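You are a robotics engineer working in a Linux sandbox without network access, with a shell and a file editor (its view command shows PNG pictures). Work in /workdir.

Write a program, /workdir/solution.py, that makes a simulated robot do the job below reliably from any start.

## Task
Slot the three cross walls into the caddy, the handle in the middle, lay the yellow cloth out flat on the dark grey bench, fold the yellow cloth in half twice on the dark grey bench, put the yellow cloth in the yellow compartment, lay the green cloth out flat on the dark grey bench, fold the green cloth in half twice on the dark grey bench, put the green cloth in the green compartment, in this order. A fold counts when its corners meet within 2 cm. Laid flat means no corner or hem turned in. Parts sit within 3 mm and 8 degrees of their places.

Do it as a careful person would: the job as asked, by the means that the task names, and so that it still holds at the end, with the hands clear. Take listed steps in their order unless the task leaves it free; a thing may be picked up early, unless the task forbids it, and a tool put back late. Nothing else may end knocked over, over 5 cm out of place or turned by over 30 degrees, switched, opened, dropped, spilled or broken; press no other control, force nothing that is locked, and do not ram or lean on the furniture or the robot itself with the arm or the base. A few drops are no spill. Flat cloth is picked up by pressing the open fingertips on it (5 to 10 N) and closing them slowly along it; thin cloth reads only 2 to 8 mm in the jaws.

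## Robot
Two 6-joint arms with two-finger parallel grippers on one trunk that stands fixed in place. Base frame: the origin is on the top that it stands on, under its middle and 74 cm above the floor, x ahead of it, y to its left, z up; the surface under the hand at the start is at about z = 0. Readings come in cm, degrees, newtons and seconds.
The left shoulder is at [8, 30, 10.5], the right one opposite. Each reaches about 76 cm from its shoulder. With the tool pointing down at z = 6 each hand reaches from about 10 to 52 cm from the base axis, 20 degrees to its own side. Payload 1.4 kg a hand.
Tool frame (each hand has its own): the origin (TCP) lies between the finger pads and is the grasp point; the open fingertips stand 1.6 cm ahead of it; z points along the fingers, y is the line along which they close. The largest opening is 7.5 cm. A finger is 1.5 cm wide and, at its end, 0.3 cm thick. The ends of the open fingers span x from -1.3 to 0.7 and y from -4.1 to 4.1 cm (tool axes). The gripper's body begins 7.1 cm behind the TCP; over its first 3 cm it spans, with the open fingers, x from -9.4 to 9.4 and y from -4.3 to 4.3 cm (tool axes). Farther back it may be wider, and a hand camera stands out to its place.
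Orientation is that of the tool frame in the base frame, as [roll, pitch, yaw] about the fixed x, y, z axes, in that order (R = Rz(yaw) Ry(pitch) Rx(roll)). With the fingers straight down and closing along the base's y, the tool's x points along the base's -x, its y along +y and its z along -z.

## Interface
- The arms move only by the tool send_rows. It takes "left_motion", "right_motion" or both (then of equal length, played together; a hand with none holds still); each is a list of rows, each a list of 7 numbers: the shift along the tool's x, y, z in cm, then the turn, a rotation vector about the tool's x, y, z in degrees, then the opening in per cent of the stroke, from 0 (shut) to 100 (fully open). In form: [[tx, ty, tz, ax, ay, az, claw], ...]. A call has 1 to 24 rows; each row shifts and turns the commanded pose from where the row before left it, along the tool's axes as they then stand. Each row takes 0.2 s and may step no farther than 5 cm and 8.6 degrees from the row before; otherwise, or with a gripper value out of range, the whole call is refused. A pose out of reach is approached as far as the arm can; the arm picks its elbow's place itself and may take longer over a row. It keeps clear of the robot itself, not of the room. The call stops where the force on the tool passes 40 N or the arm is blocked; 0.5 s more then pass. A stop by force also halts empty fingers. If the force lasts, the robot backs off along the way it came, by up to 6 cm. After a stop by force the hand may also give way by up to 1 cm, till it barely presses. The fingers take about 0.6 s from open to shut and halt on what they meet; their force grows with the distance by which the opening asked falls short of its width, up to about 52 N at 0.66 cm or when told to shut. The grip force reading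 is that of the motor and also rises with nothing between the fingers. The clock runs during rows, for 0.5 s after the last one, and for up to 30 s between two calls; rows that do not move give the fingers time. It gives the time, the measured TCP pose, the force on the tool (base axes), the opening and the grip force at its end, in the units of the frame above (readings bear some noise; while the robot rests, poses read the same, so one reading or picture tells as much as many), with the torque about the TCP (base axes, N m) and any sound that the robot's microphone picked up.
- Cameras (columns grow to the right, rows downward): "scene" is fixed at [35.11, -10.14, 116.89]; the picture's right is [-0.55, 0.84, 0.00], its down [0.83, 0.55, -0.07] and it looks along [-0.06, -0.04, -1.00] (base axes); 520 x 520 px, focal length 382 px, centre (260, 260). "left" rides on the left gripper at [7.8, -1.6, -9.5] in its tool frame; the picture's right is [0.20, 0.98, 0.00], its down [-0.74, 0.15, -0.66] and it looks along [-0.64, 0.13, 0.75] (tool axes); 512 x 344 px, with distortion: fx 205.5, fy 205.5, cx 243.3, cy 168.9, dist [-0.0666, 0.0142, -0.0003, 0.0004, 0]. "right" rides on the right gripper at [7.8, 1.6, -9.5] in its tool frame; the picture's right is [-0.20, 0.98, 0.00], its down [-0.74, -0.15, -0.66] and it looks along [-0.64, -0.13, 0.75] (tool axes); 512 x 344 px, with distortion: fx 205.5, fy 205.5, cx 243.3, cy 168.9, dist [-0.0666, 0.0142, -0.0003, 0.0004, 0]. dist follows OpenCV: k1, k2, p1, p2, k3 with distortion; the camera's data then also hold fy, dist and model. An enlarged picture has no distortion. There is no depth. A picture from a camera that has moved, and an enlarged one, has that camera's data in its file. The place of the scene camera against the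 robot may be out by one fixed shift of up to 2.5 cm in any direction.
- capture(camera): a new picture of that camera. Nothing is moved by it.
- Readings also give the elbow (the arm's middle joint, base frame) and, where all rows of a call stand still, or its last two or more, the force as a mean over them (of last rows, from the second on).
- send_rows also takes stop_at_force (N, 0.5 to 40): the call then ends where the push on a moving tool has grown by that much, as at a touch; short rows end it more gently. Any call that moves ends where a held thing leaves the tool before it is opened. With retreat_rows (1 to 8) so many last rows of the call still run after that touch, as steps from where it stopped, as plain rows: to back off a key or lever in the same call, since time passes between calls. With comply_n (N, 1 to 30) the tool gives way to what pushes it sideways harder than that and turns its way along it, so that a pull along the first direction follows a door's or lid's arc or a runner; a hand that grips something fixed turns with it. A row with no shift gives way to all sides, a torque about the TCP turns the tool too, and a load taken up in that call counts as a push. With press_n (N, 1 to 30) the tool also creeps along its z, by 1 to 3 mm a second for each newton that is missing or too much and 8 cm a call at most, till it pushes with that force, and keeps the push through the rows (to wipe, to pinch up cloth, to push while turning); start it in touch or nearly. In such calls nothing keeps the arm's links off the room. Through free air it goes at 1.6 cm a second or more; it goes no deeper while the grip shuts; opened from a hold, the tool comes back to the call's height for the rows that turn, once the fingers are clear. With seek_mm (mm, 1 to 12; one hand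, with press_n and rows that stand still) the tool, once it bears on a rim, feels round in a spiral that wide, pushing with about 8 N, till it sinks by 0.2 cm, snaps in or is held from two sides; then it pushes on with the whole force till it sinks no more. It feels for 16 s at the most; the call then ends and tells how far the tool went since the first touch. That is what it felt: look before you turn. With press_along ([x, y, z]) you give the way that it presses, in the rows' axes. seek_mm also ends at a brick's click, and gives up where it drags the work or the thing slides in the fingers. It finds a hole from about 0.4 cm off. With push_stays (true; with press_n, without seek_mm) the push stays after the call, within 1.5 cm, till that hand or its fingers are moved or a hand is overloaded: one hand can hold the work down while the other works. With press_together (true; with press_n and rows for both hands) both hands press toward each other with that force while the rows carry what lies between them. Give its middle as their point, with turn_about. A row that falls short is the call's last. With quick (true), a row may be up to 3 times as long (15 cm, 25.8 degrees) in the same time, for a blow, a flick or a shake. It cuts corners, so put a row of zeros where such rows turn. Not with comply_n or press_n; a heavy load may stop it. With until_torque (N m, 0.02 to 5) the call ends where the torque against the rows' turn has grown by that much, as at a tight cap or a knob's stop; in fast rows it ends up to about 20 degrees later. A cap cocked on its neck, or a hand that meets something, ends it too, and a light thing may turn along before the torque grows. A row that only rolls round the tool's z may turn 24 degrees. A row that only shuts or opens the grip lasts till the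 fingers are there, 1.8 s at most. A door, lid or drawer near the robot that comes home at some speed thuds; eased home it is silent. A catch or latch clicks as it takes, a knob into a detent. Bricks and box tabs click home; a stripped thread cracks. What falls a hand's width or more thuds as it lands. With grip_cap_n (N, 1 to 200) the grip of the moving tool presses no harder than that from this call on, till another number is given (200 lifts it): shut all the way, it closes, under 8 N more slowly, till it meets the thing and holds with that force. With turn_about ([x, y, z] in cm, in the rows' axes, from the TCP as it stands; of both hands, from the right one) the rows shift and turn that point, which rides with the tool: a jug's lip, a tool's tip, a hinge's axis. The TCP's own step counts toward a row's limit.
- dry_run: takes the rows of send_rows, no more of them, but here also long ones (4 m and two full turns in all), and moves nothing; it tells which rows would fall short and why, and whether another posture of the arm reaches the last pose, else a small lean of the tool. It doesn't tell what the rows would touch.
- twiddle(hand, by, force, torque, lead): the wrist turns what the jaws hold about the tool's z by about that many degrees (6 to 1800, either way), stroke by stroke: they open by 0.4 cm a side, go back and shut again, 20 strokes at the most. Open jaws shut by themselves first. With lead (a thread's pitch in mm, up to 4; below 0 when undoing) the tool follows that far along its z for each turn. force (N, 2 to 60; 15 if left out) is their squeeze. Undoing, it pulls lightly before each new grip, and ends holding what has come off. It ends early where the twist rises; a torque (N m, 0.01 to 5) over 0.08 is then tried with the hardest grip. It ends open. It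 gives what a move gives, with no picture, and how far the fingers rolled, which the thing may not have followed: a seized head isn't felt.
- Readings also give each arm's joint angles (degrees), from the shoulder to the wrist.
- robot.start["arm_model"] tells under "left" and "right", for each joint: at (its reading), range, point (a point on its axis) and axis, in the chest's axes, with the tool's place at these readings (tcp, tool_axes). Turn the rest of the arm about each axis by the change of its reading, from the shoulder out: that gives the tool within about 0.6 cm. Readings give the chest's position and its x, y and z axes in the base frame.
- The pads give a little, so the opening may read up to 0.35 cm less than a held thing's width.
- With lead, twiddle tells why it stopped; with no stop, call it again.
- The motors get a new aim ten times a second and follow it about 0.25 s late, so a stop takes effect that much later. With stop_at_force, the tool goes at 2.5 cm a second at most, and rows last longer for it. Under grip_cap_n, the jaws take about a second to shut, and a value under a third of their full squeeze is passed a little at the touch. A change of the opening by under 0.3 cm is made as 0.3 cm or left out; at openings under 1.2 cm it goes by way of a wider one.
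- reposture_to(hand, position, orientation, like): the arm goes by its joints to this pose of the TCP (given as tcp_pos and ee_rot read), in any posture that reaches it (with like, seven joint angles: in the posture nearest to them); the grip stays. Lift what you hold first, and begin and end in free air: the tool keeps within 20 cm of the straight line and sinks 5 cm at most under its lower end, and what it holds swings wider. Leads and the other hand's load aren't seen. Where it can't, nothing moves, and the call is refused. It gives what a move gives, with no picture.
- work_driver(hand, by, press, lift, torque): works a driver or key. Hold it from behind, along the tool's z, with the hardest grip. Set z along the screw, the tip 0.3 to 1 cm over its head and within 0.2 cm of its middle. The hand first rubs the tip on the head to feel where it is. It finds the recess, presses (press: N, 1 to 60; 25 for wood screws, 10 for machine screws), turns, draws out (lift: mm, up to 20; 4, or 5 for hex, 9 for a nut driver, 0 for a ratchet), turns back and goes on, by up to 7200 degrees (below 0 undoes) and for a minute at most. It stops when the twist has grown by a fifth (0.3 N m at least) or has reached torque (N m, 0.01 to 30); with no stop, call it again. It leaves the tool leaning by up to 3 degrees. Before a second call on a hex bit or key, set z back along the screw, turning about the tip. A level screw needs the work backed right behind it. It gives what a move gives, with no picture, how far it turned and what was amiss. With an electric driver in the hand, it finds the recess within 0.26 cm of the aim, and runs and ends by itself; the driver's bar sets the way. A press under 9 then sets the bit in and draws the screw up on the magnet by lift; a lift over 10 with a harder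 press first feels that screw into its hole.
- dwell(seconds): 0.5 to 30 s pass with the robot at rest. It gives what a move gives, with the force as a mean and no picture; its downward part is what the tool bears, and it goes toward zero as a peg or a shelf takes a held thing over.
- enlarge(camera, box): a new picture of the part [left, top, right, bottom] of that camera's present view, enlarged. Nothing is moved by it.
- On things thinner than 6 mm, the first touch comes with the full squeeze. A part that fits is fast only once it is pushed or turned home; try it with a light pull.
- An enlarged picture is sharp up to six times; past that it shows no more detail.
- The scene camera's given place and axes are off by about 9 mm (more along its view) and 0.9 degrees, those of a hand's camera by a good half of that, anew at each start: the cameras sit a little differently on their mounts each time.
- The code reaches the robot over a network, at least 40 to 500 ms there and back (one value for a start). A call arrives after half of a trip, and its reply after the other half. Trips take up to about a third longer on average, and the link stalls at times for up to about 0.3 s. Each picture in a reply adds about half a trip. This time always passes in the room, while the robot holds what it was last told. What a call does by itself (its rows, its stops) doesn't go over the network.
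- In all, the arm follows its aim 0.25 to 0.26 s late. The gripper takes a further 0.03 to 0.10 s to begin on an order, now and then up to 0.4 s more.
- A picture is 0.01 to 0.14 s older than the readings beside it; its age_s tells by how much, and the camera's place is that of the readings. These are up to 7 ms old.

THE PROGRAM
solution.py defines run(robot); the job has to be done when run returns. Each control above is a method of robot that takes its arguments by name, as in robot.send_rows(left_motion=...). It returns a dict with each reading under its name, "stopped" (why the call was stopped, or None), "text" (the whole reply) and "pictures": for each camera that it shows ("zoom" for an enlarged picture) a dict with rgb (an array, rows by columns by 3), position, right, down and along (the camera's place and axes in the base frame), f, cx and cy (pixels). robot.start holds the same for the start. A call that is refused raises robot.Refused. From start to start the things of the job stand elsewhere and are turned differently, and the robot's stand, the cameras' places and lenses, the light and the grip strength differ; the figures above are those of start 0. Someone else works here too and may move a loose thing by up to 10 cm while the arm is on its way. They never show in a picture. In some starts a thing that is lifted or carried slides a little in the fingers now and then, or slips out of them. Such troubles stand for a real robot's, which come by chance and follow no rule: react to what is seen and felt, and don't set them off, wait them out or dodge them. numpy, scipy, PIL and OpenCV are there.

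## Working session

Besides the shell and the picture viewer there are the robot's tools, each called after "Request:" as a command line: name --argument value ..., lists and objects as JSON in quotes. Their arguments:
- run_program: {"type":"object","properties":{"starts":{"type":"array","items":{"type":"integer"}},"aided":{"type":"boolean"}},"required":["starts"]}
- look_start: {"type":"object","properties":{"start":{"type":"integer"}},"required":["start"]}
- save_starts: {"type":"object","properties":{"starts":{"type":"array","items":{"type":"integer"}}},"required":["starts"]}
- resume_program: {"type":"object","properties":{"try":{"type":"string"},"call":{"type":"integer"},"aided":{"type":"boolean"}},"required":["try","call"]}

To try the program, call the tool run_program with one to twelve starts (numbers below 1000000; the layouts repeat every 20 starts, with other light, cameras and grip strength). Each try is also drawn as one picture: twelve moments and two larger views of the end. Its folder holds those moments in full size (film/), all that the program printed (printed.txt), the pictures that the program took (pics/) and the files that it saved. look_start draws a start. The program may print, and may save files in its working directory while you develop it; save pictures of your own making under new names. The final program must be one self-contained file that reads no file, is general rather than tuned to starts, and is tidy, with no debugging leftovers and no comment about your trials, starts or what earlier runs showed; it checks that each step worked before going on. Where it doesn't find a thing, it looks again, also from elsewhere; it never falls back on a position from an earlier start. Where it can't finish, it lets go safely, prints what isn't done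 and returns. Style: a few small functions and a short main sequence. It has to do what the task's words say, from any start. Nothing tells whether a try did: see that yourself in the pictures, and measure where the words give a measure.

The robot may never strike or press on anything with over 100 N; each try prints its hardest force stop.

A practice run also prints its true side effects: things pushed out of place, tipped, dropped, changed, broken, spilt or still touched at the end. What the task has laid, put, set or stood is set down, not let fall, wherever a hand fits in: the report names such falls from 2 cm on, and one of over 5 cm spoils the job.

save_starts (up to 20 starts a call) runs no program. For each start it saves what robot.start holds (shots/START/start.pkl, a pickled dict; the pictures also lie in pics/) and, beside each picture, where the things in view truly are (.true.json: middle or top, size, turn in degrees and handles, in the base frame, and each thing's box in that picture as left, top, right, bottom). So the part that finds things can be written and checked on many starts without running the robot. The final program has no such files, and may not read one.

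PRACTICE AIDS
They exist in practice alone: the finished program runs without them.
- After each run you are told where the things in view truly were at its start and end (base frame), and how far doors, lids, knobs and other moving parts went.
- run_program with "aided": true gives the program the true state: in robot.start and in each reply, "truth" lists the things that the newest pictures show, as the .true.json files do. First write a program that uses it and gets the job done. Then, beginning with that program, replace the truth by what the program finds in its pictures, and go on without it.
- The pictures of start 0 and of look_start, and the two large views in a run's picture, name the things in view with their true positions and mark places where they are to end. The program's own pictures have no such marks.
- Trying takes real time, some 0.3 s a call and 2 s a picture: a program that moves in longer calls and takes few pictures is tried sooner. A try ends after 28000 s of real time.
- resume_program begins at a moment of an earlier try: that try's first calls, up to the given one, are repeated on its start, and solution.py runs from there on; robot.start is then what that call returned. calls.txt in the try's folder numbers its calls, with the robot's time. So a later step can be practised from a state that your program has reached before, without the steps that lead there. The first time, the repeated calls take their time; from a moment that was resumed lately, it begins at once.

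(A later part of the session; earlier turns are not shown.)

Request:
run_program --starts '[300,301,302,303,304,305,306,307,308,309,310,311]'

```text
start 300: the program ran to its end; ended at 967 s after 472 calls; force stops 0; side effects: none; picture: runs/086_start300/film.png
truly, at the start (base frame, cm): end wall middle [27.3, -18.4, 2.3], turned 165.0 degrees; handle wall middle [28.1, -15.3, 3.6], turned 165.0 degrees; end wall middle [28.9, -12.2, 2.3], turned 165.0 degrees; yellow cloth middle [43.2, -65.6, 0.0], its own corners [[59.5, -76.8, -2.7], [54.6, -49.3, 0.1], [26.7, -54.8, 0.1], [32.8, -82.3, 0.3]], 100% lying open; yellow compartment top [40.4, 5.5, 0.5], turned 90.0 degrees; green cloth middle [15.8, -65.2, 0.1], its own corners [[25.3, -83.5, 0.1], [33.9, -56.8, 0.1], [7.1, -47.6, 0.1], [-1.6, -74.4, 0.1]], 100% lying open; green compartment top [21.6, 5.5, 0.5], turned 90.0 degrees; wall rest middle [28.1, -15.3, 0.8], turned 75.0 degrees; cloth caddy middle [31.0, 5.5, 2.0], turned 90.0 degrees
truly, at the end (base frame, cm): end wall middle [49.7, 5.4, 2.3], turned -90.0 degrees; handle wall middle [30.9, 5.5, 3.6], turned -90.0 degrees; end wall middle [12.1, 5.6, 2.3], turned -90.0 degrees; yellow cloth middle [40.1, 5.2, 0.8], its own corners [[46.3, -2.5, 0.8], [46.0, -2.3, 1.1], [45.8, -1.3, 1.7], [45.7, -1.6, 0.6]], 27% lying open; dark grey bench top [18.5, -29.0, 0.0], turned 90.0 degrees; yellow compartment top [40.3, 5.5, 0.5], turned 90.0 degrees; green cloth middle [21.7, 5.2, 0.9], its own corners [[28.1, -2.1, 0.7], [27.7, -2.5, 1.7], [27.6, -1.0, 1.8], [27.4, -1.2, 0.6]], 27% lying open; green compartment top [21.5, 5.6, 0.5], turned 90.0 degrees; cloth caddy middle [30.9, 5.5, 2.0], turned 90.0 degrees; wipes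 carton middle [-8.0, 24.0, 5.5], turned 86.0 degrees
All done.

start 301: the program ran to its end; ended at 988 s after 540 calls; force stops 0; side effects: none; picture: runs/086_start301/film.png
truly, at the start (base frame, cm): end wall middle [19.2, -18.5, 2.3], turned 155.0 degrees; handle wall middle [20.5, -15.6, 3.6], turned 155.0 degrees; end wall middle [21.9, -12.7, 2.3], turned 155.0 degrees; yellow cloth middle [38.9, -61.6, 0.0], its own corners [[54.2, -75.4, 0.1], [52.8, -47.3, 0.1], [24.5, -48.3, 0.1], [25.8, -76.4, 0.1]], 100% lying open; yellow compartment top [40.4, 5.5, 0.5], turned 90.0 degrees; green cloth middle [13.1, -65.6, 0.1], its own corners [[29.8, -77.7, 0.1], [25.4, -49.9, 0.2], [-2.7, -53.9, 0.1], [1.7, -81.7, 0.1]], 100% lying open; green compartment top [21.6, 5.5, 0.5], turned 90.0 degrees; wall rest middle [20.5, -15.6, 0.8], turned 65.0 degrees; cloth caddy middle [31.0, 5.5, 2.0], turned 90.0 degrees
truly, at the end (base frame, cm): end wall middle [49.7, 5.8, 2.3], turned -90.0 degrees; handle wall middle [30.9, 5.9, 3.6], turned -90.0 degrees; end wall middle [12.1, 6.0, 2.3], turned -90.0 degrees; yellow cloth middle [39.8, 5.4, 0.8], its own corners [[46.3, -2.3, 0.7], [45.9, -2.1, 1.1], [45.8, -1.1, 1.8], [45.7, -1.2, 0.6]], 27% lying open; dark grey bench top [18.5, -29.0, 0.0], turned 90.0 degrees; yellow compartment top [40.3, 5.8, 0.5], turned 90.0 degrees; green cloth middle [21.0, 5.6, 0.9], its own corners [[28.1, -1.6, 0.7], [27.3, -1.7, 0.9], [26.9, -0.8, 1.7], [27.5, -0.6, 0.6]], 27% lying open; green compartment top [21.5, 5.8, 0.5], turned 90.0 degrees; cloth caddy middle [30.9, 5.8, 2.0], turned 90.0 degrees; wipes carton middle [-8.0, 24.0, 5.5], turned 86.0 degrees; wall rest middle [20.0, -15.6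, 0.8], turned 64.0 degrees
Trying again: stopped in row 24 (right hand): the held thing left the tool; the commanded pose is now the measured one.
All done.

start 302: the program ran to its end; ended at 869 s after 475 calls; force stops 0; side effects: none; picture: runs/086_start302/film.png
truly, at the start (base frame, cm): end wall middle [29.9, -26.4, 2.3], turned 157.0 degrees; handle wall middle [31.1, -23.4, 3.6], turned 157.0 degrees; end wall middle [32.3, -20.5, 2.3], turned 157.0 degrees; yellow cloth middle [36.7, -59.3, 0.1], its own corners [[49.9, -75.1, 0.1], [52.5, -47.1, 0.1], [24.3, -44.0, 0.1], [21.7, -72.0, 0.3]], 100% lying open; dark grey bench top [13.5, -29.0, 0.0], turned 90.0 degrees; yellow compartment top [35.4, 5.5, 0.5], turned 90.0 degrees; green cloth middle [6.9, -61.0, 0.0], its own corners [[19.7, -77.2, 0.1], [23.0, -49.2, 0.1], [-5.1, -45.4, 0.1], [-8.4, -73.4, 0.1]], 100% lying open; green compartment top [16.6, 5.5, 0.5], turned 90.0 degrees; wall rest middle [31.1, -23.4, 0.8], turned 67.0 degrees; cloth caddy middle [26.0, 5.5, 2.0], turned 90.0 degrees
truly, at the end (base frame, cm): end wall middle [44.7, 5.5, 2.3], turned -90.0 degrees; handle wall middle [25.9, 5.6, 3.6], turned -90.0 degrees; end wall middle [7.1, 5.6, 2.3], turned -90.0 degrees; yellow cloth middle [35.0, 5.0, 0.8], its own corners [[41.3, -2.6, 0.8], [41.2, -2.3, 0.9], [40.8, -1.6, 1.0], [40.7, -1.8, 0.6]], 27% lying open; dark grey bench top [13.5, -29.0, 0.0], turned 90.0 degrees; yellow compartment top [35.3, 5.6, 0.5], turned 90.0 degrees; green cloth middle [16.2, 5.3, 0.9], its own corners [[22.5, -2.4, 0.9], [22.3, -2.1, 1.0], [22.1, -1.4, 1.3], [22.1, -0.9, 0.6]], 28% lying open; green compartment top [16.5, 5.5, 0.5], turned 90.0 degrees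; cloth caddy middle [25.9, 5.5, 2.0], turned 90.0 degrees; wall rest middle [31.0, -23.3, 0.8], turned 66.0 degrees
All done.

start 303: the program ran to its end; ended at 1158 s after 619 calls; force stops 0; side effects: none; picture: runs/086_start303/film.png
truly, at the start (base frame, cm): end wall middle [26.5, -19.2, 2.3], turned 162.0 degrees; handle wall middle [27.4, -16.2, 3.6], turned 162.0 degrees; end wall middle [28.4, -13.1, 2.3], turned 162.0 degrees; yellow cloth middle [43.9, -64.1, 0.0], its own corners [[55.8, -81.0, 0.1], [58.3, -53.3, -3.7], [32.8, -47.8, 0.1], [27.9, -75.6, 0.1]], 100% lying open; dark grey bench top [18.5, -29.0, 0.0], turned 90.0 degrees; yellow compartment top [40.4, 5.5, 0.5], turned 90.0 degrees; green cloth middle [14.5, -67.4, 0.0], its own corners [[28.9, -82.1, 0.1], [29.3, -54.0, 0.1], [0.9, -53.2, 0.1], [0.6, -81.3, 0.1]], 100% lying open; green compartment top [21.6, 5.5, 0.5], turned 90.0 degrees; wall rest middle [27.4, -16.2, 0.8], turned 72.0 degrees; cloth caddy middle [31.0, 5.5, 2.0], turned 90.0 degrees
truly, at the end (base frame, cm): end wall middle [49.9, 5.0, 2.3], turned -91.0 degrees; handle wall middle [31.1, 5.3, 3.6], turned -91.0 degrees; end wall middle [12.3, 5.5, 2.3], turned -91.0 degrees; yellow cloth middle [40.3, 4.6, 0.9], its own corners [[46.8, -2.9, 0.7], [46.3, -2.9, 1.4], [46.1, -1.8, 1.5], [46.4, -1.7, 0.6]], 27% lying open; dark grey bench top [18.5, -29.0, 0.0], turned 90.0 degrees; yellow compartment top [40.5, 5.2, 0.5], turned 89.0 degrees; green cloth middle [21.4, 4.8, 0.8], its own corners [[27.7, -3.0, 0.7], [27.6, -2.7, 0.9], [27.6, -1.6, 1.5], [27.3, -1.8, 0.6]], 28% lying open; green compartment top [21.7, 5.4, 0.5], turned 89.0 degrees; cloth caddy middle [31.1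, 5.3, 2.0], turned 89.0 degrees; wipes carton middle [-8.0, 24.0, 5.5], turned 86.0 degrees; wall rest middle [27.9, -16.5, 0.8], turned 72.0 degrees
Trying again: a part is not where it was.
All done.

start 304: the program ran to its end; ended at 266 s after 179 calls; force stops 0; side effects: none; picture: runs/086_start304/film.png
truly, at the start (base frame, cm): end wall middle [25.0, -26.5, 2.3], turned -143.0 degrees; handle wall middle [23.1, -24.0, 3.6], turned -143.0 degrees; end wall middle [21.2, -21.4, 2.3], turned -143.0 degrees; yellow cloth middle [36.0, -59.9, 0.1], its own corners [[51.4, -73.6, 0.1], [49.8, -45.5, 0.1], [21.4, -46.7, 0.1], [23.1, -74.8, 0.3]], 100% lying open; dark grey bench top [13.5, -29.0, 0.0], turned 90.0 degrees; yellow compartment top [35.4, 5.5, 0.5], turned 90.0 degrees; green cloth middle [8.8, -65.7, 0.1], its own corners [[23.9, -79.7, 0.1], [22.9, -51.7, 0.2], [-5.5, -52.2, 0.1], [-4.4, -80.3, 0.1]], 100% lying open; green compartment top [16.6, 5.5, 0.5], turned 90.0 degrees; wall rest middle [23.1, -24.0, 0.8], turned 127.0 degrees; cloth caddy middle [26.0, 5.5, 2.0], turned 90.0 degrees
truly, at the end (base frame, cm): end wall middle [44.8, 5.4, 2.3], turned -90.0 degrees; handle wall middle [26.0, 5.6, 3.6], turned -90.0 degrees; end wall middle [7.2, 5.5, 2.3], turned -90.0 degrees; yellow cloth middle [36.0, -59.9, 0.1], its own corners [[51.4, -73.6, 0.1], [49.8, -45.5, 0.1], [21.4, -46.7, 0.1], [23.1, -74.8, 0.3]], 100% lying open; dark grey bench top [13.5, -29.0, 0.0], turned 90.0 degrees; yellow compartment top [35.4, 5.5, 0.5], turned 90.0 degrees; green cloth middle [8.8, -65.7, 0.1], its own corners [[23.9, -79.7, 0.1], [22.9, -51.7, 0.2], [-5.5, -52.2, 0.1], [-4.4, -80.3, 0.1]], 100% lying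 open; green compartment top [16.6, 5.5, 0.5], turned 90.0 degrees; wall rest middle [31.0, -30.1, 0.8], turned -169.0 degrees; cloth caddy middle [26.0, 5.5, 2.0], turned 90.0 degrees; wipes carton middle [-13.0, 24.0, 5.5], turned 86.0 degrees
Trying again: stopped in row 10 (right hand): the held thing left the tool; the commanded pose is now the measured one.
Trying again: a pose was out of reach.
Gave up: the wall rest was not found. Not done: move the wall rest aside, fold and put away the yellow cloth, fold and put away the green cloth, put the wall rest back, draw the hands clear

start 305: the program ran to its end; ended at 1099 s after 643 calls; force stops 0; side effects: none; picture: runs/086_start305/film.png
truly, at the start (base frame, cm): end wall middle [32.7, -21.4, 2.3], turned -143.0 degrees; handle wall middle [30.7, -18.9, 3.6], turned -143.0 degrees; end wall middle [28.8, -16.3, 2.3], turned -143.0 degrees; yellow cloth middle [34.2, -58.8, 0.0], its own corners [[49.8, -72.3, 0.1], [47.8, -44.3, 0.1], [19.5, -45.8, 0.1], [21.5, -73.8, 0.1]], 100% lying open; dark grey bench top [13.5, -29.0, 0.0], turned 90.0 degrees; yellow compartment top [35.4, 5.5, 0.5], turned 90.0 degrees; green cloth middle [7.6, -63.2, 0.1], its own corners [[24.2, -75.3, 0.1], [19.9, -47.5, 0.2], [-8.2, -51.5, 0.1], [-3.8, -79.3, 0.1]], 100% lying open; green compartment top [16.6, 5.5, 0.5], turned 90.0 degrees; wall rest middle [30.7, -18.9, 0.8], turned 127.0 degrees; cloth caddy middle [26.0, 5.5, 2.0], turned 90.0 degrees
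truly, at the end (base frame, cm): end wall middle [44.2, 3.9, 2.3], turned -95.0 degrees; handle wall middle [25.5, 5.4, 3.6], turned -95.0 degrees; end wall middle [6.7, 6.9, 2.3], turned -95.0 degrees; yellow cloth middle [34.9, 4.4, 0.8], its own corners [[41.2, -3.3, 0.8], [40.5, -3.5, 0.8], [40.2, -2.5, 1.3], [40.7, -2.4, 0.6]], 27% lying open; dark grey bench top [13.5, -29.0, 0.0], turned 90.0 degrees; yellow compartment top [34.8, 4.7, 0.5], turned 85.0 degrees; green cloth middle [15.8, 5.9, 1.2], its own corners [[22.0, -2.5, 0.6], [21.5, -2.5, 1.4], [21.9, -1.1, 1.6], [18.4, 1.6, 0.6]], 28% lying open; green compartment top [16.1, 6.3, 0.5], turned 85.0 degrees; cloth caddy middle [25.5, 5.5, 2.0], turned 85.0 degrees; wall rest middle [30.8, -18.7, 0.8], turned 127.0 degrees
Trying again: a wall does not go down in its slot.
All done.

start 306: the program ran to its end; ended at 920 s after 475 calls; force stops 0; side effects: none; picture: runs/086_start306/film.png
truly, at the start (base frame, cm): end wall middle [26.0, -22.8, 2.3], turned 165.0 degrees; handle wall middle [26.8, -19.7, 3.6], turned 165.0 degrees; end wall middle [27.6, -16.6, 2.3], turned 165.0 degrees; yellow cloth middle [35.5, -66.4, 0.0], its own corners [[47.2, -83.4, 0.1], [52.4, -55.7, 0.1], [24.5, -50.1, 0.1], [19.4, -77.7, 0.1]], 100% lying open; dark grey bench top [13.5, -29.0, 0.0], turned 90.0 degrees; yellow compartment top [35.4, 5.5, 0.5], turned 90.0 degrees; green cloth middle [9.3, -65.5, 0.1], its own corners [[21.0, -82.5, 0.1], [26.2, -54.8, 0.1], [-1.6, -49.2, 0.1], [-6.8, -76.8, 0.1]], 100% lying open; green compartment top [16.6, 5.5, 0.5], turned 90.0 degrees; wall rest middle [26.8, -19.7, 0.8], turned 75.0 degrees; cloth caddy middle [26.0, 5.5, 2.0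], turned 90.0 degrees
truly, at the end (base frame, cm): end wall middle [44.8, 5.6, 2.3], turned -90.0 degrees; handle wall middle [26.0, 5.4, 3.6], turned -90.0 degrees; end wall middle [7.2, 5.4, 2.3], turned -90.0 degrees; yellow cloth middle [35.3, 5.2, 0.9], its own corners [[42.3, -2.0, 0.8], [41.6, -1.9, 1.4], [41.4, -1.0, 1.6], [41.8, -0.8, 0.6]], 27% lying open; dark grey bench top [13.5, -29.0, 0.0], turned 90.0 degrees; yellow compartment top [35.4, 5.5, 0.5], turned 90.0 degrees; green cloth middle [16.4, 5.4, 0.8], its own corners [[23.5, -1.4, 0.7], [23.3, -1.3, 0.9], [22.9, -0.7, 1.5], [22.9, -0.7, 0.6]], 27% lying open; green compartment top [16.6, 5.5, 0.5], turned 90.0 degrees; cloth caddy middle [26.0, 5.5, 2.0], turned 90.0 degrees; wall rest middle [26.8, -19.9, 0.8], turned 75.0 degrees
All done.

start 307: the program ran to its end; ended at 1171 s after 531 calls; force stops 0; side effects: none; picture: runs/086_start307/film.png
truly, at the start (base frame, cm): end wall middle [27.3, -17.7, 2.3], turned -145.0 degrees; handle wall middle [25.5, -15.1, 3.6], turned -145.0 degrees; end wall middle [23.7, -12.5, 2.3], turned -145.0 degrees; yellow cloth middle [35.9, -66.9, 0.1], its own corners [[48.9, -82.9, 0.1], [51.8, -54.9, 0.1], [23.7, -51.5, 0.1], [20.8, -79.5, 0.3]], 100% lying open; dark grey bench top [13.5, -29.0, 0.0], turned 90.0 degrees; yellow compartment top [35.4, 5.5, 0.5], turned 90.0 degrees; green cloth middle [10.4, -60.7, 0.1], its own corners [[24.0, -76.2, 0.1], [25.9, -48.1, 0.1], [-2.4, -45.8, 0.1], [-4.2, -73.8, 0.1]], 100% lying open; green compartment top [16.6, 5.5, 0.5], turned 90.0 degrees; wall rest middle [25.5, -15.1, 0.8], turned 125.0 degrees; cloth caddy middle [26.0, 5.5, 2.0], turned 90.0 degrees
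truly, at the end (base frame, cm): end wall middle [44.8, 5.3, 2.3], turned -90.0 degrees; handle wall middle [26.0, 5.6, 3.6], turned -90.0 degrees; end wall middle [7.2, 5.6, 2.3], turned -90.0 degrees; yellow cloth middle [35.3, 5.2, 0.9], its own corners [[42.5, -1.3, 0.7], [41.7, -1.8, 1.6], [41.4, -0.6, 1.6], [41.9, -0.6, 0.6]], 27% lying open; dark grey bench top [13.5, -29.0, 0.0], turned 90.0 degrees; yellow compartment top [35.4, 5.4, 0.5], turned 90.0 degrees; green cloth middle [16.1, 5.3, 0.8], its own corners [[23.1, -1.8, 0.7], [22.5, -1.7, 1.2], [22.2, -1.0, 1.5], [22.4, -1.2, 0.6]], 27% lying open; green compartment top [16.6, 5.5, 0.5], turned 90.0 degrees; cloth caddy middle [26.0, 5.5, 2.0], turned 90.0 degrees
All done.

start 308: the program ran to its end; ended at 913 s after 484 calls; force stops 0; side effects: none; picture: runs/086_start308/film.png
truly, at the start (base frame, cm): end wall middle [22.8, -17.9, 2.3], turned -157.0 degrees; handle wall middle [21.5, -15.0, 3.6], turned -157.0 degrees; end wall middle [20.3, -12.0, 2.3], turned -157.0 degrees; yellow cloth middle [38.1, -58.9, 0.0], its own corners [[50.6, -75.3, 0.1], [53.5, -47.5, -2.2], [26.4, -43.1, 0.1], [22.6, -71.0, 0.1]], 100% lying open; dark grey bench top [13.5, -29.0, 0.0], turned 90.0 degrees; yellow compartment top [35.4, 5.5, 0.5], turned 90.0 degrees; green cloth middle [11.3, -68.4, 0.1], its own corners [[24.4, -84.3, 0.1], [27.2, -56.3, 0.1], [-1.0, -53.1, 0.1], [-3.7, -81.1, 0.1]], 100% lying open; green compartment top [16.6, 5.5, 0.5], turned 90.0 degrees; wall rest middle [21.5, -15.0, 0.8], turned 113.0 degrees; cloth caddy middle [26.0, 5.5, 2.0], turned 90.0 degrees
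truly, at the end (base frame, cm): end wall middle [7.2, 5.5, 2.3], turned -90.0 degrees; handle wall middle [25.9, 5.6, 3.6], turned -90.0 degrees; end wall middle [44.7, 5.5, 2.3], turned -90.0 degrees; yellow cloth middle [35.3, 5.0, 0.8], its own corners [[41.0, -3.0, 0.9], [41.2, -2.7, 0.9], [40.9, -1.7, 1.3], [40.8, -1.7, 0.6]], 28% lying open; dark grey bench top [13.5, -29.0, 0.0], turned 90.0 degrees; yellow compartment top [35.3, 5.5, 0.5], turned 90.0 degrees; green cloth middle [16.2, 5.5, 0.8], its own corners [[22.8, -2.0, 0.7], [21.9, -1.9, 1.1], [21.7, -1.3, 1.5], [22.3, -1.0, 0.6]], 28% lying open; green compartment top [16.5, 5.5, 0.5], turned 90.0 degrees; cloth caddy middle [25.9, 5.5, 2.0], turned 90.0 degrees; wall rest middle [22.4, -14.4, 0.8], turned 113.0 degrees
All done.

start 309: the program ran to its end; ended at 904 s after 491 calls; force stops 0; side effects: none; picture: runs/086_start309/film.png
truly, at the start (base frame, cm): end wall middle [23.6, -17.8, 2.3], turned -176.0 degrees; handle wall middle [23.4, -14.6, 3.6], turned -176.0 degrees; end wall middle [23.2, -11.4, 2.3], turned -176.0 degrees; yellow cloth middle [38.0, -60.6, 0.0], its own corners [[48.3, -78.5, 0.1], [53.4, -51.4, -3.7], [28.5, -43.4, 0.1], [21.0, -70.5, 0.1]], 100% lying open; dark grey bench top [13.5, -29.0, 0.0], turned 90.0 degrees; yellow compartment top [35.4, 5.5, 0.5], turned 90.0 degrees; green cloth middle [13.1, -61.0, 0.1], its own corners [[27.7, -75.6, 0.1], [27.8, -47.5, 0.2], [-0.6, -46.9, 0.1], [-0.7, -75.0, 0.1]], 100% lying open; green compartment top [16.6, 5.5, 0.5], turned 90.0 degrees; wall rest middle [23.4, -14.6, 0.8], turned 94.0 degrees; cloth caddy middle [26.0, 5.5, 2.0], turned 90.0 degrees
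truly, at the end (base frame, cm): end wall middle [44.6, 5.5, 2.3], turned -90.0 degrees; handle wall middle [25.8, 5.4, 3.6], turned -90.0 degrees; end wall middle [7.0, 5.6, 2.3], turned -90.0 degrees; yellow cloth middle [34.5, 5.0, 0.8], its own corners [[41.4, -2.3, 0.7], [41.0, -2.1, 0.8], [40.6, -1.4, 1.3], [40.6, -1.6, 0.6]], 27% lying open; dark grey bench top [13.5, -29.0, 0.0], turned 90.0 degrees; yellow compartment top [35.2, 5.5, 0.5], turned 90.0 degrees; green cloth middle [16.2, 5.0, 0.8], its own corners [[23.2, -1.9, 0.7], [22.8, -2.0, 0.9], [22.3, -1.2, 1.3], [22.5, -1.2, 0.6]], 27% lying open; green compartment top [16.4, 5.5, 0.5], turned 90.0 degrees; cloth caddy middle [25.8, 5.5, 2.0], turned 90.0 degrees
All done.

start 310: the program ran to its end; ended at 317 s after 234 calls; force stops 0; side effects: none; picture: runs/086_start310/film.png
truly, at the start (base frame, cm): end wall middle [29.4, -23.1, 2.3], turned 174.0 degrees; handle wall middle [29.7, -19.9, 3.6], turned 174.0 degrees; end wall middle [30.1, -16.8, 2.3], turned 174.0 degrees; yellow cloth middle [39.0, -66.0, 0.0], its own corners [[52.2, -81.9, 0.1], [53.2, -54.0, -3.0], [26.7, -50.7, 0.1], [24.0, -78.7, 0.3]], 100% lying open; dark grey bench top [13.5, -29.0, 0.0], turned 90.0 degrees; yellow compartment top [35.4, 5.5, 0.5], turned 90.0 degrees; green cloth middle [12.1, -60.5, 0.1], its own corners [[24.0, -77.3, 0.2], [28.8, -49.6, 0.1], [1.0, -44.3, 0.1], [-3.8, -72.0, 0.1]], 100% lying open; green compartment top [16.6, 5.5, 0.5], turned 90.0 degrees; wall rest middle [29.7, -19.9, 0.8], turned 84.0 degrees; cloth caddy middle [26.0, 5.5, 2.0], turned 90.0 degrees
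truly, at the end (base frame, cm): end wall middle [39.3, -32.7, 1.8], turned 175.0 degrees; handle wall middle [25.9, 5.5, 3.6], turned -90.0 degrees; end wall middle [30.1, -16.6, 2.3], turned 174.0 degrees; yellow cloth middle [39.0, -66.0, 0.0], its own corners [[52.2, -81.9, 0.1], [53.2, -54.0, -3.0], [26.7, -50.7, 0.1], [24.0, -78.7, 0.3]], 100% lying open; yellow compartment top [35.3, 5.6, 0.5], turned 90.0 degrees; green cloth middle [12.1, -60.5, 0.1], its own corners [[24.0, -77.3, 0.2], [28.8, -49.6, 0.1], [1.0, -44.3, 0.1], [-3.8, -72.0, 0.1]], 100% lying open; green compartment top [16.5, 5.5, 0.5], turned 90.0 degrees; cloth caddy middle [25.9, 5.6, 2.0], turned 90.0 degrees; wall rest middle [29.7, -19.8, 0.8], turned 84.0 degrees; wipes carton middle [-13.0, 24.0, 5.5], turned 86.0 degrees
Trying again: stopped in row 10 (right hand): the held thing left the tool; the commanded pose is now the measured one.
Trying again: the wall is not to be seen.
Gave up: the wall is not to be seen. Not done: slot the far end wall, slot the near end wall, move the wall rest aside, fold and put away the yellow cloth, fold and put away the green cloth, put the wall rest back, draw the hands clear

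start 311: the program ran to its end; ended at 206 s after 142 calls; force stops 0; side effects: none; picture: runs/086_start311/film.png
truly, at the start (base frame, cm): end wall middle [31.4, -20.7, 2.3], turned 176.0 degrees; handle wall middle [31.6, -17.5, 3.6], turned 176.0 degrees; end wall middle [31.8, -14.3, 2.3], turned 176.0 degrees; yellow cloth middle [44.3, -66.8, 0.0], its own corners [[59.3, -79.3, -3.2], [57.0, -51.4, 0.1], [28.8, -54.8, 0.1], [32.7, -82.7, 0.1]], 100% lying open; dark grey bench top [18.5, -29.0, 0.0], turned 90.0 degrees; yellow compartment top [40.4, 5.5, 0.5], turned 90.0 degrees; green cloth middle [16.2, -71.2, 0.1], its own corners [[34.1, -81.5, 0.3], [26.8, -54.3, 0.1], [-0.8, -61.3, 0.1], [6.6, -88.4, 0.1]], 100% lying open; green compartment top [21.6, 5.5, 0.5], turned 90.0 degrees; wall rest middle [31.6, -17.5, 0.8], turned 86.0 degrees; cloth caddy middle [31.0, 5.5, 2.0], turned 90.0 degrees
truly, at the end (base frame, cm): end wall middle [48.2, 5.5, 2.3], turned -90.0 degrees; handle wall middle [29.4, 5.6, 3.6], turned -90.0 degrees; end wall middle [31.8, -13.9, 2.3], turned 176.0 degrees; yellow cloth middle [44.3, -66.8, 0.0], its own corners [[59.3, -79.3, -3.2], [57.0, -51.4, 0.1], [28.8, -54.8, 0.1], [32.7, -82.7, 0.1]], 100% lying open; dark grey bench top [18.5, -29.0, 0.0], turned 90.0 degrees; yellow compartment top [38.8, 5.6, 0.5], turned 90.0 degrees; green cloth middle [16.2, -71.2, 0.1], its own corners [[34.1, -81.5, 0.3], [26.8, -54.3, 0.1], [-0.8, -61.3, 0.1], [6.6, -88.4, 0.1]], 100% lying open; green compartment top [20.0, 5.5, 0.5], turned 90.0 degrees; cloth caddy middle [29.4, 5.6, 2.0], turned 90.0 degrees; wall rest middle [31.6, -17.1, 0.8], turned 86.0 degrees; wipes carton middle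 [-8.0, 24.0, 5.5], turned 86.0 degrees
Trying again: a part is not where it was.
Trying again: a part is not where it was.
Trying again: a part is not where it was.
Gave up: a part is not where it was. Not done: slot the near end wall, move the wall rest aside, fold and put away the yellow cloth, fold and put away the green cloth, put the wall rest back, draw the hands clear
```

```bash
cd /workdir; for s in 304 310 311; do echo == $s; ls runs/086_start$s; ls runs/086_start$s/pics | wc -l; cat runs/086_start$s/printed.txt; done; tail -60 runs/086_start304/calls.txt | cut -c1-220
```

```text
== 304
calls.txt
film
film.png
pics
printed.txt
solution.py
130
Trying again: stopped in row 10 (right hand): the held thing left the tool; the commanded pose is now the measured one.
Trying again: a pose was out of reach.
Gave up: the wall rest was not found. Not done: move the wall rest aside, fold and put away the yellow cloth, fold and put away the green cloth, put the wall rest back, draw the hands clear
== 310
calls.txt
film
film.png
pics
printed.txt
solution.py
174
Trying again: stopped in row 10 (right hand): the held thing left the tool; the commanded pose is now the measured one.
Trying again: the wall is not to be seen.
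Gave up: the wall is not to be seen. Not done: slot the far end wall, slot the near end wall, move the wall rest aside, fold and put away the yellow cloth, fold and put away the green cloth, put the wall rest back, draw the hands clear
== 311
calls.txt
film
film.png
pics
printed.txt
solution.py
110
Trying again: a part is not where it was.
Trying again: a part is not where it was.
Trying again: a part is not where it was.
Gave up: a part is not where it was. Not done: slot the near end wall, move the wall rest aside, fold and put away the yellow cloth, fold and put away the green cloth, put the wall rest back, draw the hands clear
120 168.8 s send_rows
121 168.9 s enlarge
122 171.7 s send_rows
123 171.8 s capture
124 172.0 s enlarge
125 174.0 s send_rows
126 179.7 s send_rows
127 180.8 s send_rows
128 180.9 s capture
129 182.2 s send_rows
130 183.2 s send_rows
131 185.8 s send_rows
132 189.0 s send_rows
133 189.7 s reposture_to
134 193.1 s send_rows
135 193.2 s capture
136 194.1 s reposture_to
137 195.0 s send_rows
138 195.8 s reposture_to
139 197.4 s send_rows
140 202.0 s send_rows
141 202.0 s capture
142 202.9 s enlarge
143 204.9 s send_rows
144 204.9 s capture
145 209.4 s send_rows
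146 209.5 s capture
147 210.8 s send_rows
148 211.8 s send_rows
149 213.0 s send_rows
150 215.0 s send_rows
151 220.5 s send_rows
152 222.8 s send_rows
153 223.6 s reposture_to
154 224.3 s send_rows
155 225.1 s reposture_to
156 225.9 s send_rows
157 226.6 s reposture_to
158 227.4 s reposture_to
159 228.4 s send_rows
160 229.1 s reposture_to
161 231.3 s send_rows
162 234.7 s send_rows
163 234.8 s capture
164 235.6 s enlarge
165 237.7 s send_rows
166 237.7 s capture
167 242.2 s send_rows
168 242.3 s capture
169 249.2 s send_rows
170 249.3 s capture
171 252.1 s reposture_to
172 253.6 s send_rows
173 254.4 s reposture_to
174 260.1 s send_rows
175 261.5 s send_rows
176 262.2 s reposture_to
177 263.2 s send_rows
178 264.0 s reposture_to
179 266.4 s send_rows
```

View /workdir/runs/086_start304/film.png

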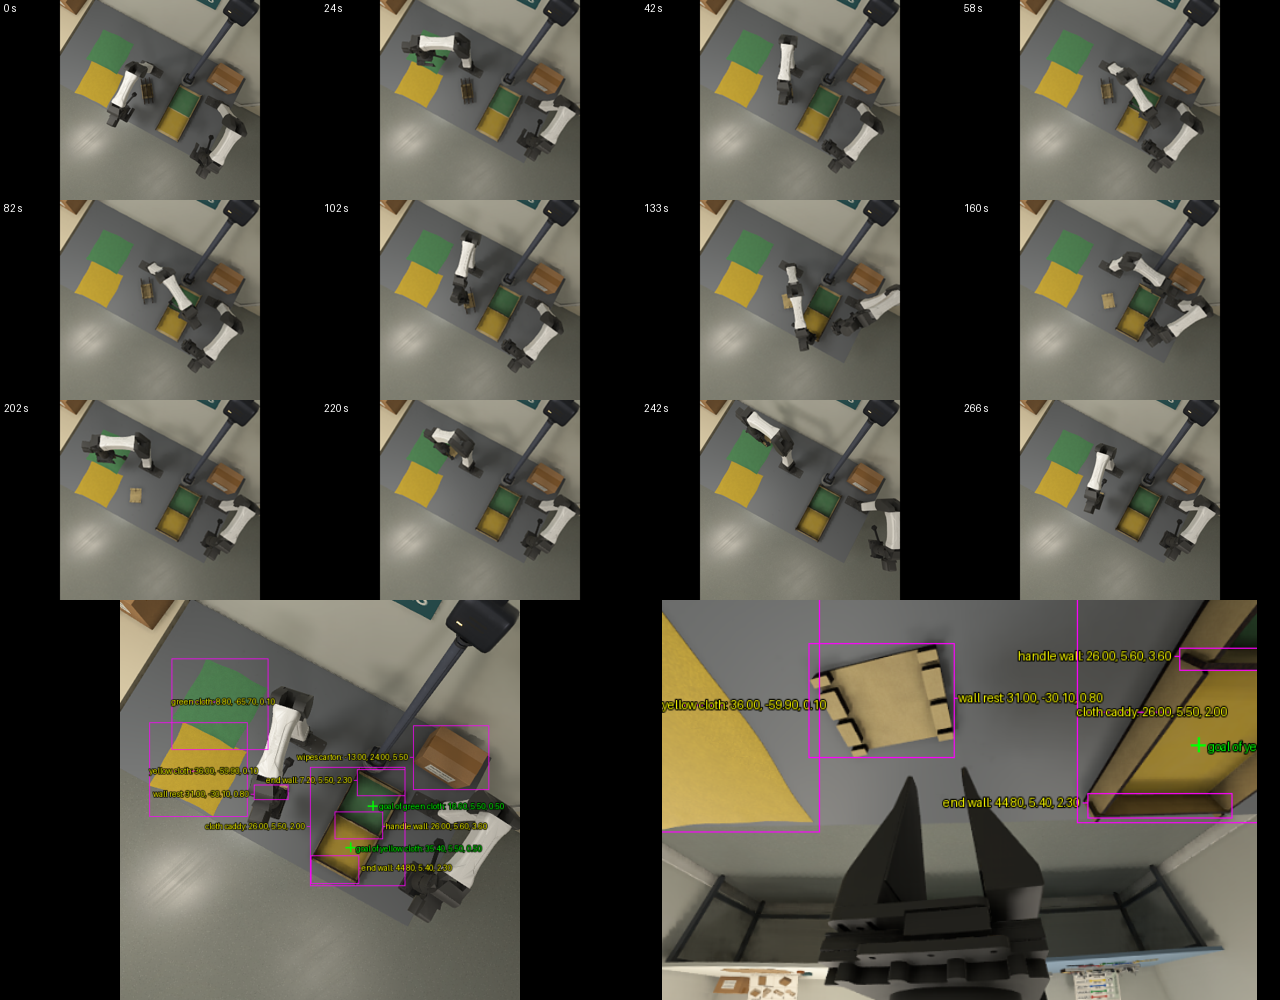

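View /workdir/runs/086_start310/film.png

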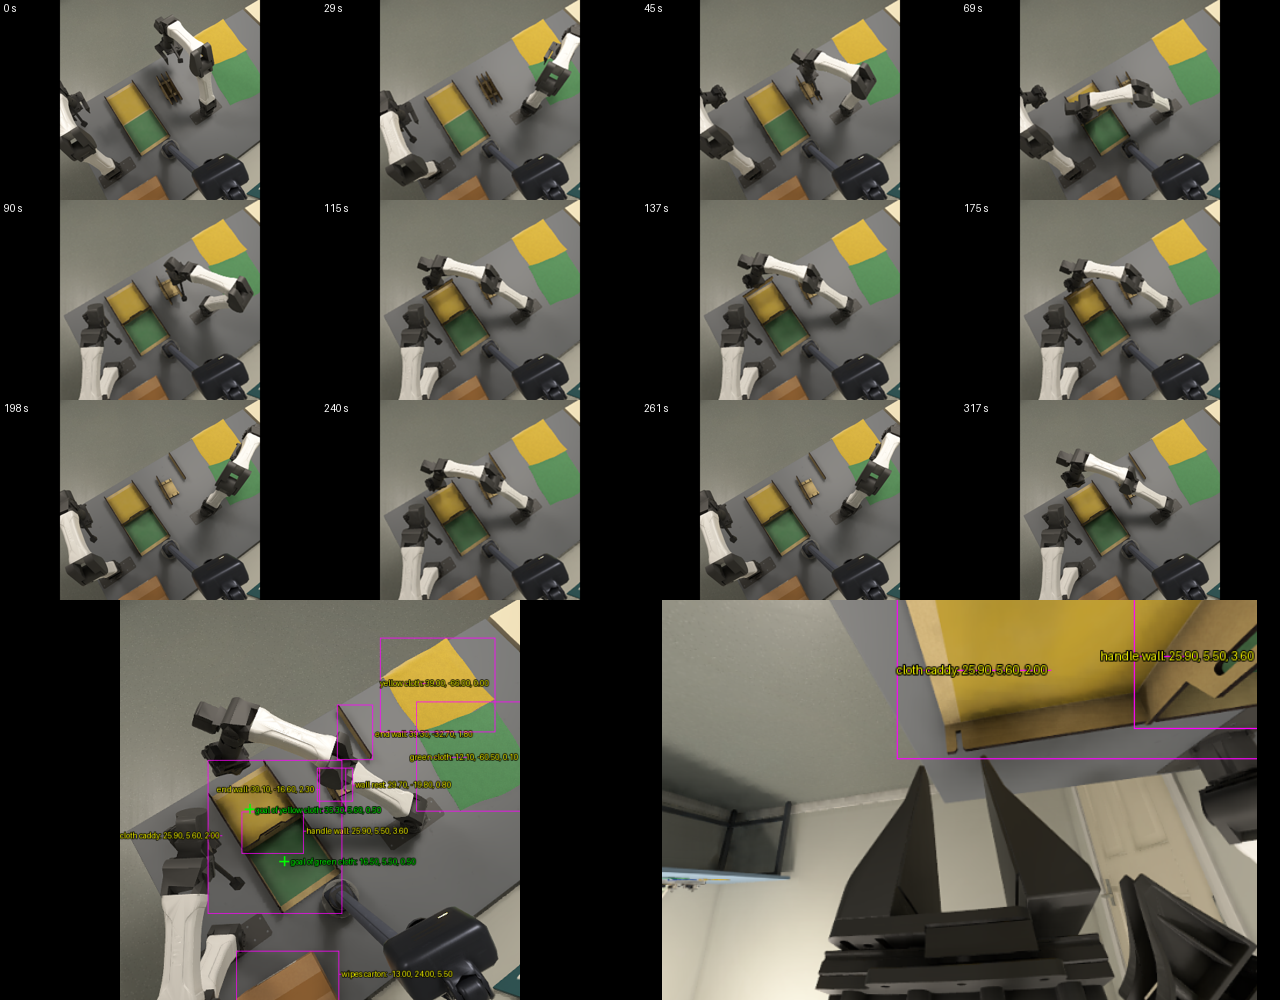

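View /workdir/runs/086_start311/film.png

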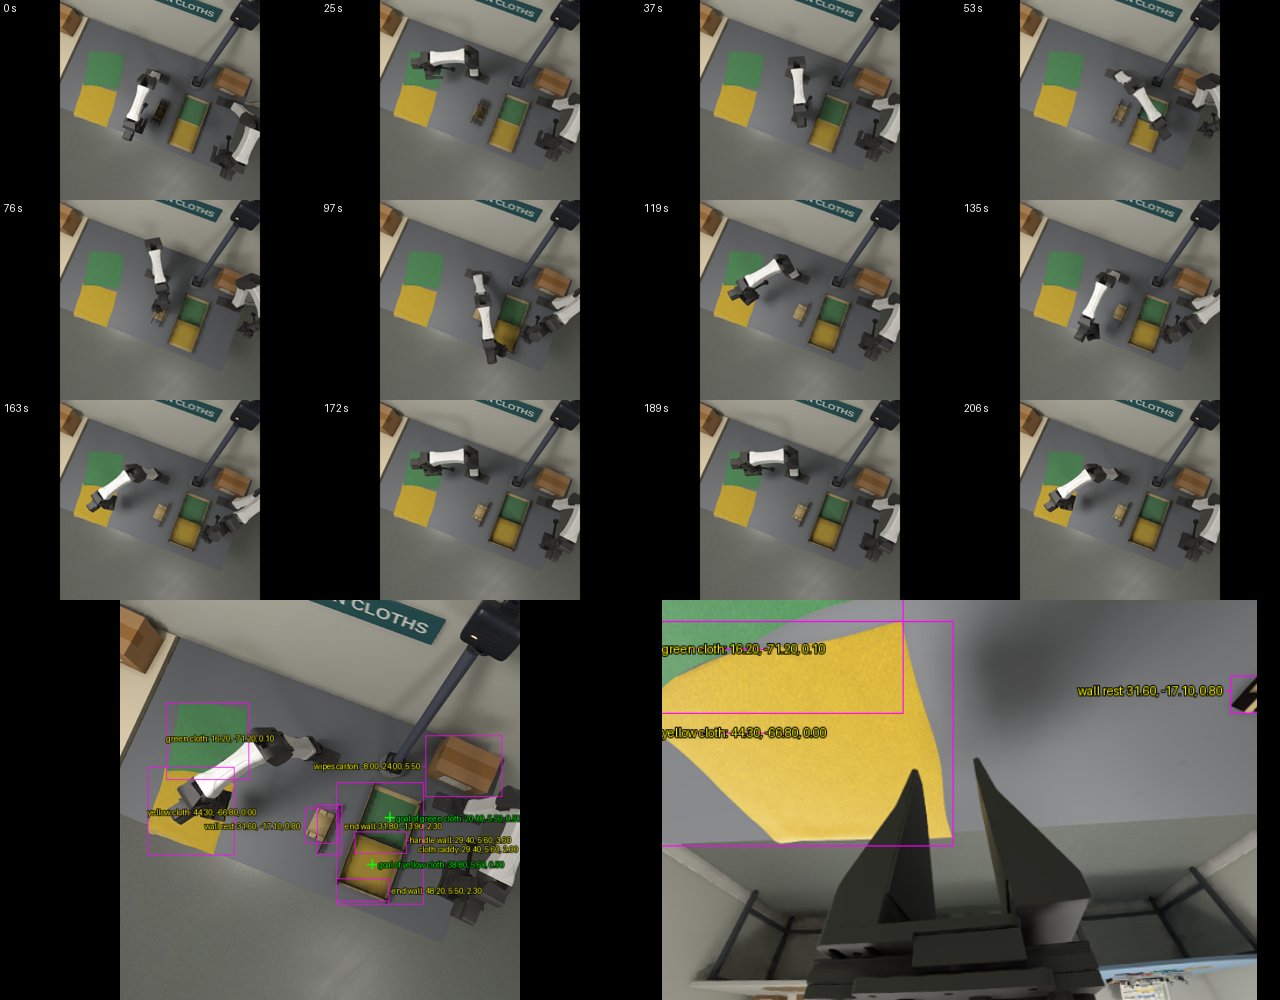

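```bash
cd /workdir; ls runs/086_start310/pics | grep png | tr '\n' ' '; echo; ls runs/086_start311/pics | grep png | tr '\n' ' '; echo; ls runs/086_start304/pics | grep png | tr '\n' ' '; echo; awk '{printf "%s:%s:%s ", $1,$2,substr($4,1,3)}' runs/086_start310/calls.txt; echo; awk '{printf "%s:%s:%s ", $1,$2,substr($4,1,3)}' runs/086_start311/calls.txt; cat e43.py mk.sh mont.py
```

```text
000_left.png 000_right.png 000_scene.png 003_zoom.png 007_left.png 008_right.png 011_left.png 012_right.png 015_left.png 016_right.png 019_scene.png 021_right.png 030_left.png 031_zoom.png 036_right.png 037_zoom.png 038_right.png 043_right.png 044_zoom.png 049_right.png 053_zoom.png 055_right.png 056_zoom.png 060_right.png 069_left.png 070_zoom.png 075_right.png 076_zoom.png 077_right.png 082_right.png 083_zoom.png 087_right.png 090_right.png 091_zoom.png 092_right.png 097_right.png 098_zoom.png 102_right.png 107_right.png 111_right.png 115_zoom.png 116_right.png 120_right.png 121_zoom.png 132_right.png 133_zoom.png 134_right.png 138_right.png 139_zoom.png 144_right.png 148_right.png 152_zoom.png 153_right.png 156_right.png 157_zoom.png 169_scene.png 170_zoom.png 172_scene.png 174_left.png 175_zoom.png 180_right.png 182_right.png 183_zoom.png 188_right.png 189_zoom.png 195_right.png 196_zoom.png 201_right.png 202_zoom.png 209_right.png 210_zoom.png 218_scene.png 219_zoom.png 221_scene.png 223_left.png 224_zoom.png 229_right.png 231_right.png 232_zoom.png 237_right.png 238_zoom.png 244_right.png 245_zoom.png 250_right.png 251_zoom.png 258_right.png 259_zoom.png 
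000_left.png 000_right.png 000_scene.png 003_zoom.png 006_left.png 007_right.png 009_left.png 010_right.png 013_left.png 014_right.png 017_scene.png 020_right.png 028_left.png 029_zoom.png 034_right.png 035_zoom.png 036_right.png 041_right.png 042_zoom.png 046_zoom.png 048_right.png 049_zoom.png 053_right.png 061_left.png 062_zoom.png 067_right.png 068_zoom.png 069_right.png 074_right.png 075_zoom.png 080_right.png 084_right.png 088_zoom.png 091_right.png 099_scene.png 100_zoom.png 102_scene.png 104_left.png 105_zoom.png 110_right.png 112_right.png 113_zoom.png 119_right.png 120_zoom.png 126_right.png 127_zoom.png 132_right.png 139_scene.png 140_zoom.png 142_scene.png 144_right.png 151_scene.png 152_zoom.png 154_scene.png 156_right.png 
000_left.png 000_right.png 000_scene.png 003_zoom.png 006_left.png 007_right.png 009_left.png 010_right.png 013_left.png 014_right.png 017_scene.png 020_right.png 029_left.png 030_zoom.png 034_right.png 035_zoom.png 036_right.png 040_right.png 041_zoom.png 045_right.png 048_right.png 049_zoom.png 050_right.png 055_right.png 056_zoom.png 061_right.png 065_zoom.png 067_right.png 068_zoom.png 072_right.png 082_right.png 085_right.png 093_left.png 094_zoom.png 098_right.png 099_zoom.png 100_right.png 104_right.png 105_zoom.png 110_right.png 114_zoom.png 116_right.png 117_zoom.png 121_right.png 129_left.png 130_zoom.png 133_right.png 134_zoom.png 135_right.png 140_right.png 141_zoom.png 145_zoom.png 147_right.png 148_zoom.png 153_right.png 161_right.png 168_scene.png 169_zoom.png 171_scene.png 173_right.png 192_scene.png 193_zoom.png 195_scene.png 197_scene.png 199_scene.png 
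1:0.8:rep 2:1.6:rep 3:2.8:enl 4:10.1:sen 5:11.9:sen 6:11.9:cap 7:12.4:cap 8:16.8:sen 9:16.9:cap 10:17.3:cap 11:23.2:sen 12:23.3:cap 13:23.7:cap 14:29.4:sen 15:29.4:cap 16:33.8:sen 17:33.8:cap 18:35.2:sen 19:36.2:sen 20:37.5:sen 21:38.9:sen 22:40.2:sen 23:45.4:sen 24:45.4:cap 25:45.8:enl 26:51.6:sen 27:52.4:sen 28:53.8:sen 29:53.8:cap 30:54.2:enl 31:55.1:cap 32:56.4:sen 33:57.6:sen 34:58.9:sen 35:58.9:cap 36:59.2:enl 37:60.9:sen 38:62.1:sen 39:63.2:sen 40:63.3:cap 41:65.3:sen 42:68.7:sen 43:68.8:enl 44:71.8:sen 45:71.9:cap 46:72.2:enl 47:74.1:sen 48:79.0:sen 49:79.0:cap 50:80.2:sen 51:81.2:sen 52:82.3:sen 53:83.5:sen 54:84.9:sen 55:90.0:sen 56:90.1:cap 57:90.3:enl 58:96.0:sen 59:97.1:sen 60:98.5:sen 61:98.5:cap 62:98.8:enl 63:99.4:cap 64:100.5:sen 65:101.7:sen 66:102.9:sen 67:102.9:cap 68:103.2:enl 69:105.5:sen 70:108.9:sen 71:108.9:cap 72:110.8:sen 73:112.2:sen 74:112.3:cap 75:112.5:enl 76:113.1:cap 77:114.0:sen 78:115.2:sen 79:116.4:sen 80:116.5:cap 81:116.7:enl 82:118.1:sen 83:119.3:sen 84:120.4:sen 85:120.5:cap 86:121.4:sen 87:122.6:sen 88:123.8:sen 89:123.8:cap 90:124.8:sen 91:126.0:sen 92:127.2:sen 93:127.2:cap 94:129.4:sen 95:132.8:sen 96:132.9:enl 97:133.5:cap 98:135.4:sen 99:136.8:sen 100:136.8:cap 101:137.2:enl 102:143.4:sen 103:144.1:sen 104:146.7:sen 105:148.1:sen 106:149.5:sen 107:154.9:sen 108:156.1:sen 109:157.4:sen 110:157.5:cap 111:157.8:enl 112:158.7:cap 113:159.9:sen 114:161.1:sen 115:162.2:sen 116:162.3:cap 117:162.6:enl 118:164.1:sen 119:165.3:sen 120:166.4:sen 121:166.5:cap 122:167.4:sen 123:168.6:sen 124:169.8:sen 125:169.8:cap 126:171.7:sen 127:175.1:sen 128:175.1:enl 129:175.7:cap 130:177.8:sen 131:179.2:sen 132:179.2:cap 133:179.5:enl 134:185.6:sen 135:186.4:sen 136:189.6:sen 137:190.3:rep 138:191.1:rep 139:192.1:sen 140:192.8:rep 141:194.8:sen 142:198.3:sen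 143:198.3:cap 144:199.2:enl 145:201.3:sen 146:201.3:cap 147:205.1:sen 148:205.2:cap 149:205.4:enl 150:211.0:sen 151:214.7:sen 152:215.7:sen 153:215.7:cap 154:217.3:sen 155:217.3:cap 156:217.7:enl 157:219.1:sen 158:220.5:sen 159:222.1:sen 160:224.0:sen 161:224.1:cap 162:224.3:enl 163:225.8:sen 164:227.4:sen 165:229.0:sen 166:230.6:sen 167:230.7:cap 168:230.9:enl 169:232.4:sen 170:233.8:sen 171:235.4:sen 172:237.1:sen 173:237.2:cap 174:237.5:enl 175:239.1:sen 176:240.5:sen 177:242.1:sen 178:243.7:sen 179:245.0:sen 180:245.1:cap 181:245.3:enl 182:247.4:rep 183:248.3:sen 184:249.1:rep 185:250.5:sen 186:256.0:sen 187:258.4:sen 188:258.4:cap 189:259.3:enl 190:261.3:sen 191:261.4:cap 192:265.2:sen 193:265.2:cap 194:265.4:enl 195:271.1:sen 196:274.6:sen 197:275.6:sen 198:275.7:cap 199:277.3:sen 200:277.4:cap 201:277.6:enl 202:279.3:sen 203:281.1:sen 204:282.6:sen 205:284.6:sen 206:284.7:cap 207:285.0:enl 208:286.5:sen 209:287.9:sen 210:289.5:sen 211:291.2:sen 212:291.3:cap 213:291.6:enl 214:293.3:sen 215:294.8:sen 216:296.4:sen 217:298.6:sen 218:298.7:cap 219:299.0:enl 220:300.6:sen 221:302.0:sen 222:303.6:sen 223:305.3:sen 224:306.6:sen 225:306.7:cap 226:307.0:enl 227:308.9:rep 228:310.5:sen 229:311.3:rep 230:312.5:sen 231:313.3:rep 232:314.2:sen 233:315.0:rep 234:316.5:sen 
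1:1.3:rep 2:2.1:rep 3:3.2:enl 4:8.9:sen 5:9.0:cap 6:9.3:cap 7:12.7:sen 8:12.8:cap 9:13.1:cap 10:18.9:sen 11:19.0:cap 12:19.3:cap 13:25.0:sen 14:25.0:cap 15:30.6:sen 16:30.6:cap 17:32.2:sen 18:33.1:sen 19:34.3:sen 20:35.5:sen 21:36.9:sen 22:41.0:sen 23:41.1:cap 24:41.5:enl 25:47.2:sen 26:48.1:sen 27:49.5:sen 28:49.5:cap 29:49.8:enl 30:50.6:cap 31:51.8:sen 32:53.0:sen 33:54.2:sen 34:54.2:cap 35:54.5:enl 36:57.3:sen 37:60.8:sen 38:60.8:enl 39:63.0:sen 40:63.1:cap 41:63.3:enl 42:65.4:sen 43:70.2:sen 44:70.3:cap 45:71.5:sen 46:72.4:sen 47:73.6:sen 48:74.8:sen 49:76.2:sen 50:80.0:sen 51:80.1:cap 52:80.4:enl 53:86.2:sen 54:87.0:sen 55:88.4:sen 56:88.4:cap 57:88.7:enl 58:89.3:cap 59:90.7:sen 60:91.9:sen 61:93.0:sen 62:93.1:cap 63:93.3:enl 64:94.8:sen 65:95.9:sen 66:97.1:sen 67:97.2:cap 68:98.1:sen 69:99.3:sen 70:100.4:sen 71:100.6:cap 72:102.5:sen 73:105.9:sen 74:106.0:enl 75:108.8:sen 76:108.9:cap 77:109.7:rep 78:110.7:sen 79:111.5:rep 80:113.7:sen 81:119.2:sen 82:121.8:sen 83:121.8:cap 84:122.7:enl 85:124.7:sen 86:124.7:cap 87:129.1:sen 88:129.2:cap 89:129.4:enl 90:135.0:sen 91:138.6:sen 92:139.3:sen 93:139.4:cap 94:141.1:sen 95:141.2:cap 96:141.5:enl 97:142.9:sen 98:144.3:sen 99:145.9:sen 100:148.1:sen 101:148.1:cap 102:148.4:enl 103:149.8:sen 104:151.4:sen 105:153.0:sen 106:155.4:sen 107:155.5:cap 108:155.7:enl 109:157.6:sen 110:163.0:sen 111:163.8:sen 112:163.8:cap 113:164.7:rep 114:165.7:sen 115:166.5:rep 116:168.1:sen 117:172.3:sen 118:172.4:cap 119:173.2:enl 120:175.3:sen 121:175.4:cap 122:180.7:sen 123:180.8:cap 124:181.7:rep 125:182.7:sen 126:183.4:rep 127:185.0:sen 128:189.0:sen 129:189.1:cap 130:190.1:enl 131:192.2:sen 132:192.2:cap 133:197.7:sen 134:197.8:cap 135:198.8:rep 136:200.3:sen 137:201.1:rep 138:201.9:sen 139:202.7:rep 140:203.6:sen 141:204.4:rep 142:206.0:sen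 
cd /workdir; cat src/[a-y]_*.py src/z_dev.py $1 > solution.py
import sys
from PIL import Image, ImageDraw
def mont(files, out, cols=3, scale=1.0):
    ims=[Image.open(f).convert('RGB') for f in files]
    ims=[i.resize((int(i.width*scale),int(i.height*scale)),Image.LANCZOS) for i in ims]
    w=max(i.width for i in ims); h=max(i.height for i in ims)
    rows=(len(ims)+cols-1)//cols
    M=Image.new('RGB',(w*cols,h*rows))
    for k,(i,f) in enumerate(zip(ims,files)):
        ImageDraw.Draw(i).text((3,3),f.split('/')[-1],fill=(255,0,255))
        M.paste(i,(k%cols*w,k//cols*h))
    M.save(out)
if __name__=='__main__':
    mont(sys.argv[4:],sys.argv[1],int(sys.argv[2]),float(sys.argv[3]))
```

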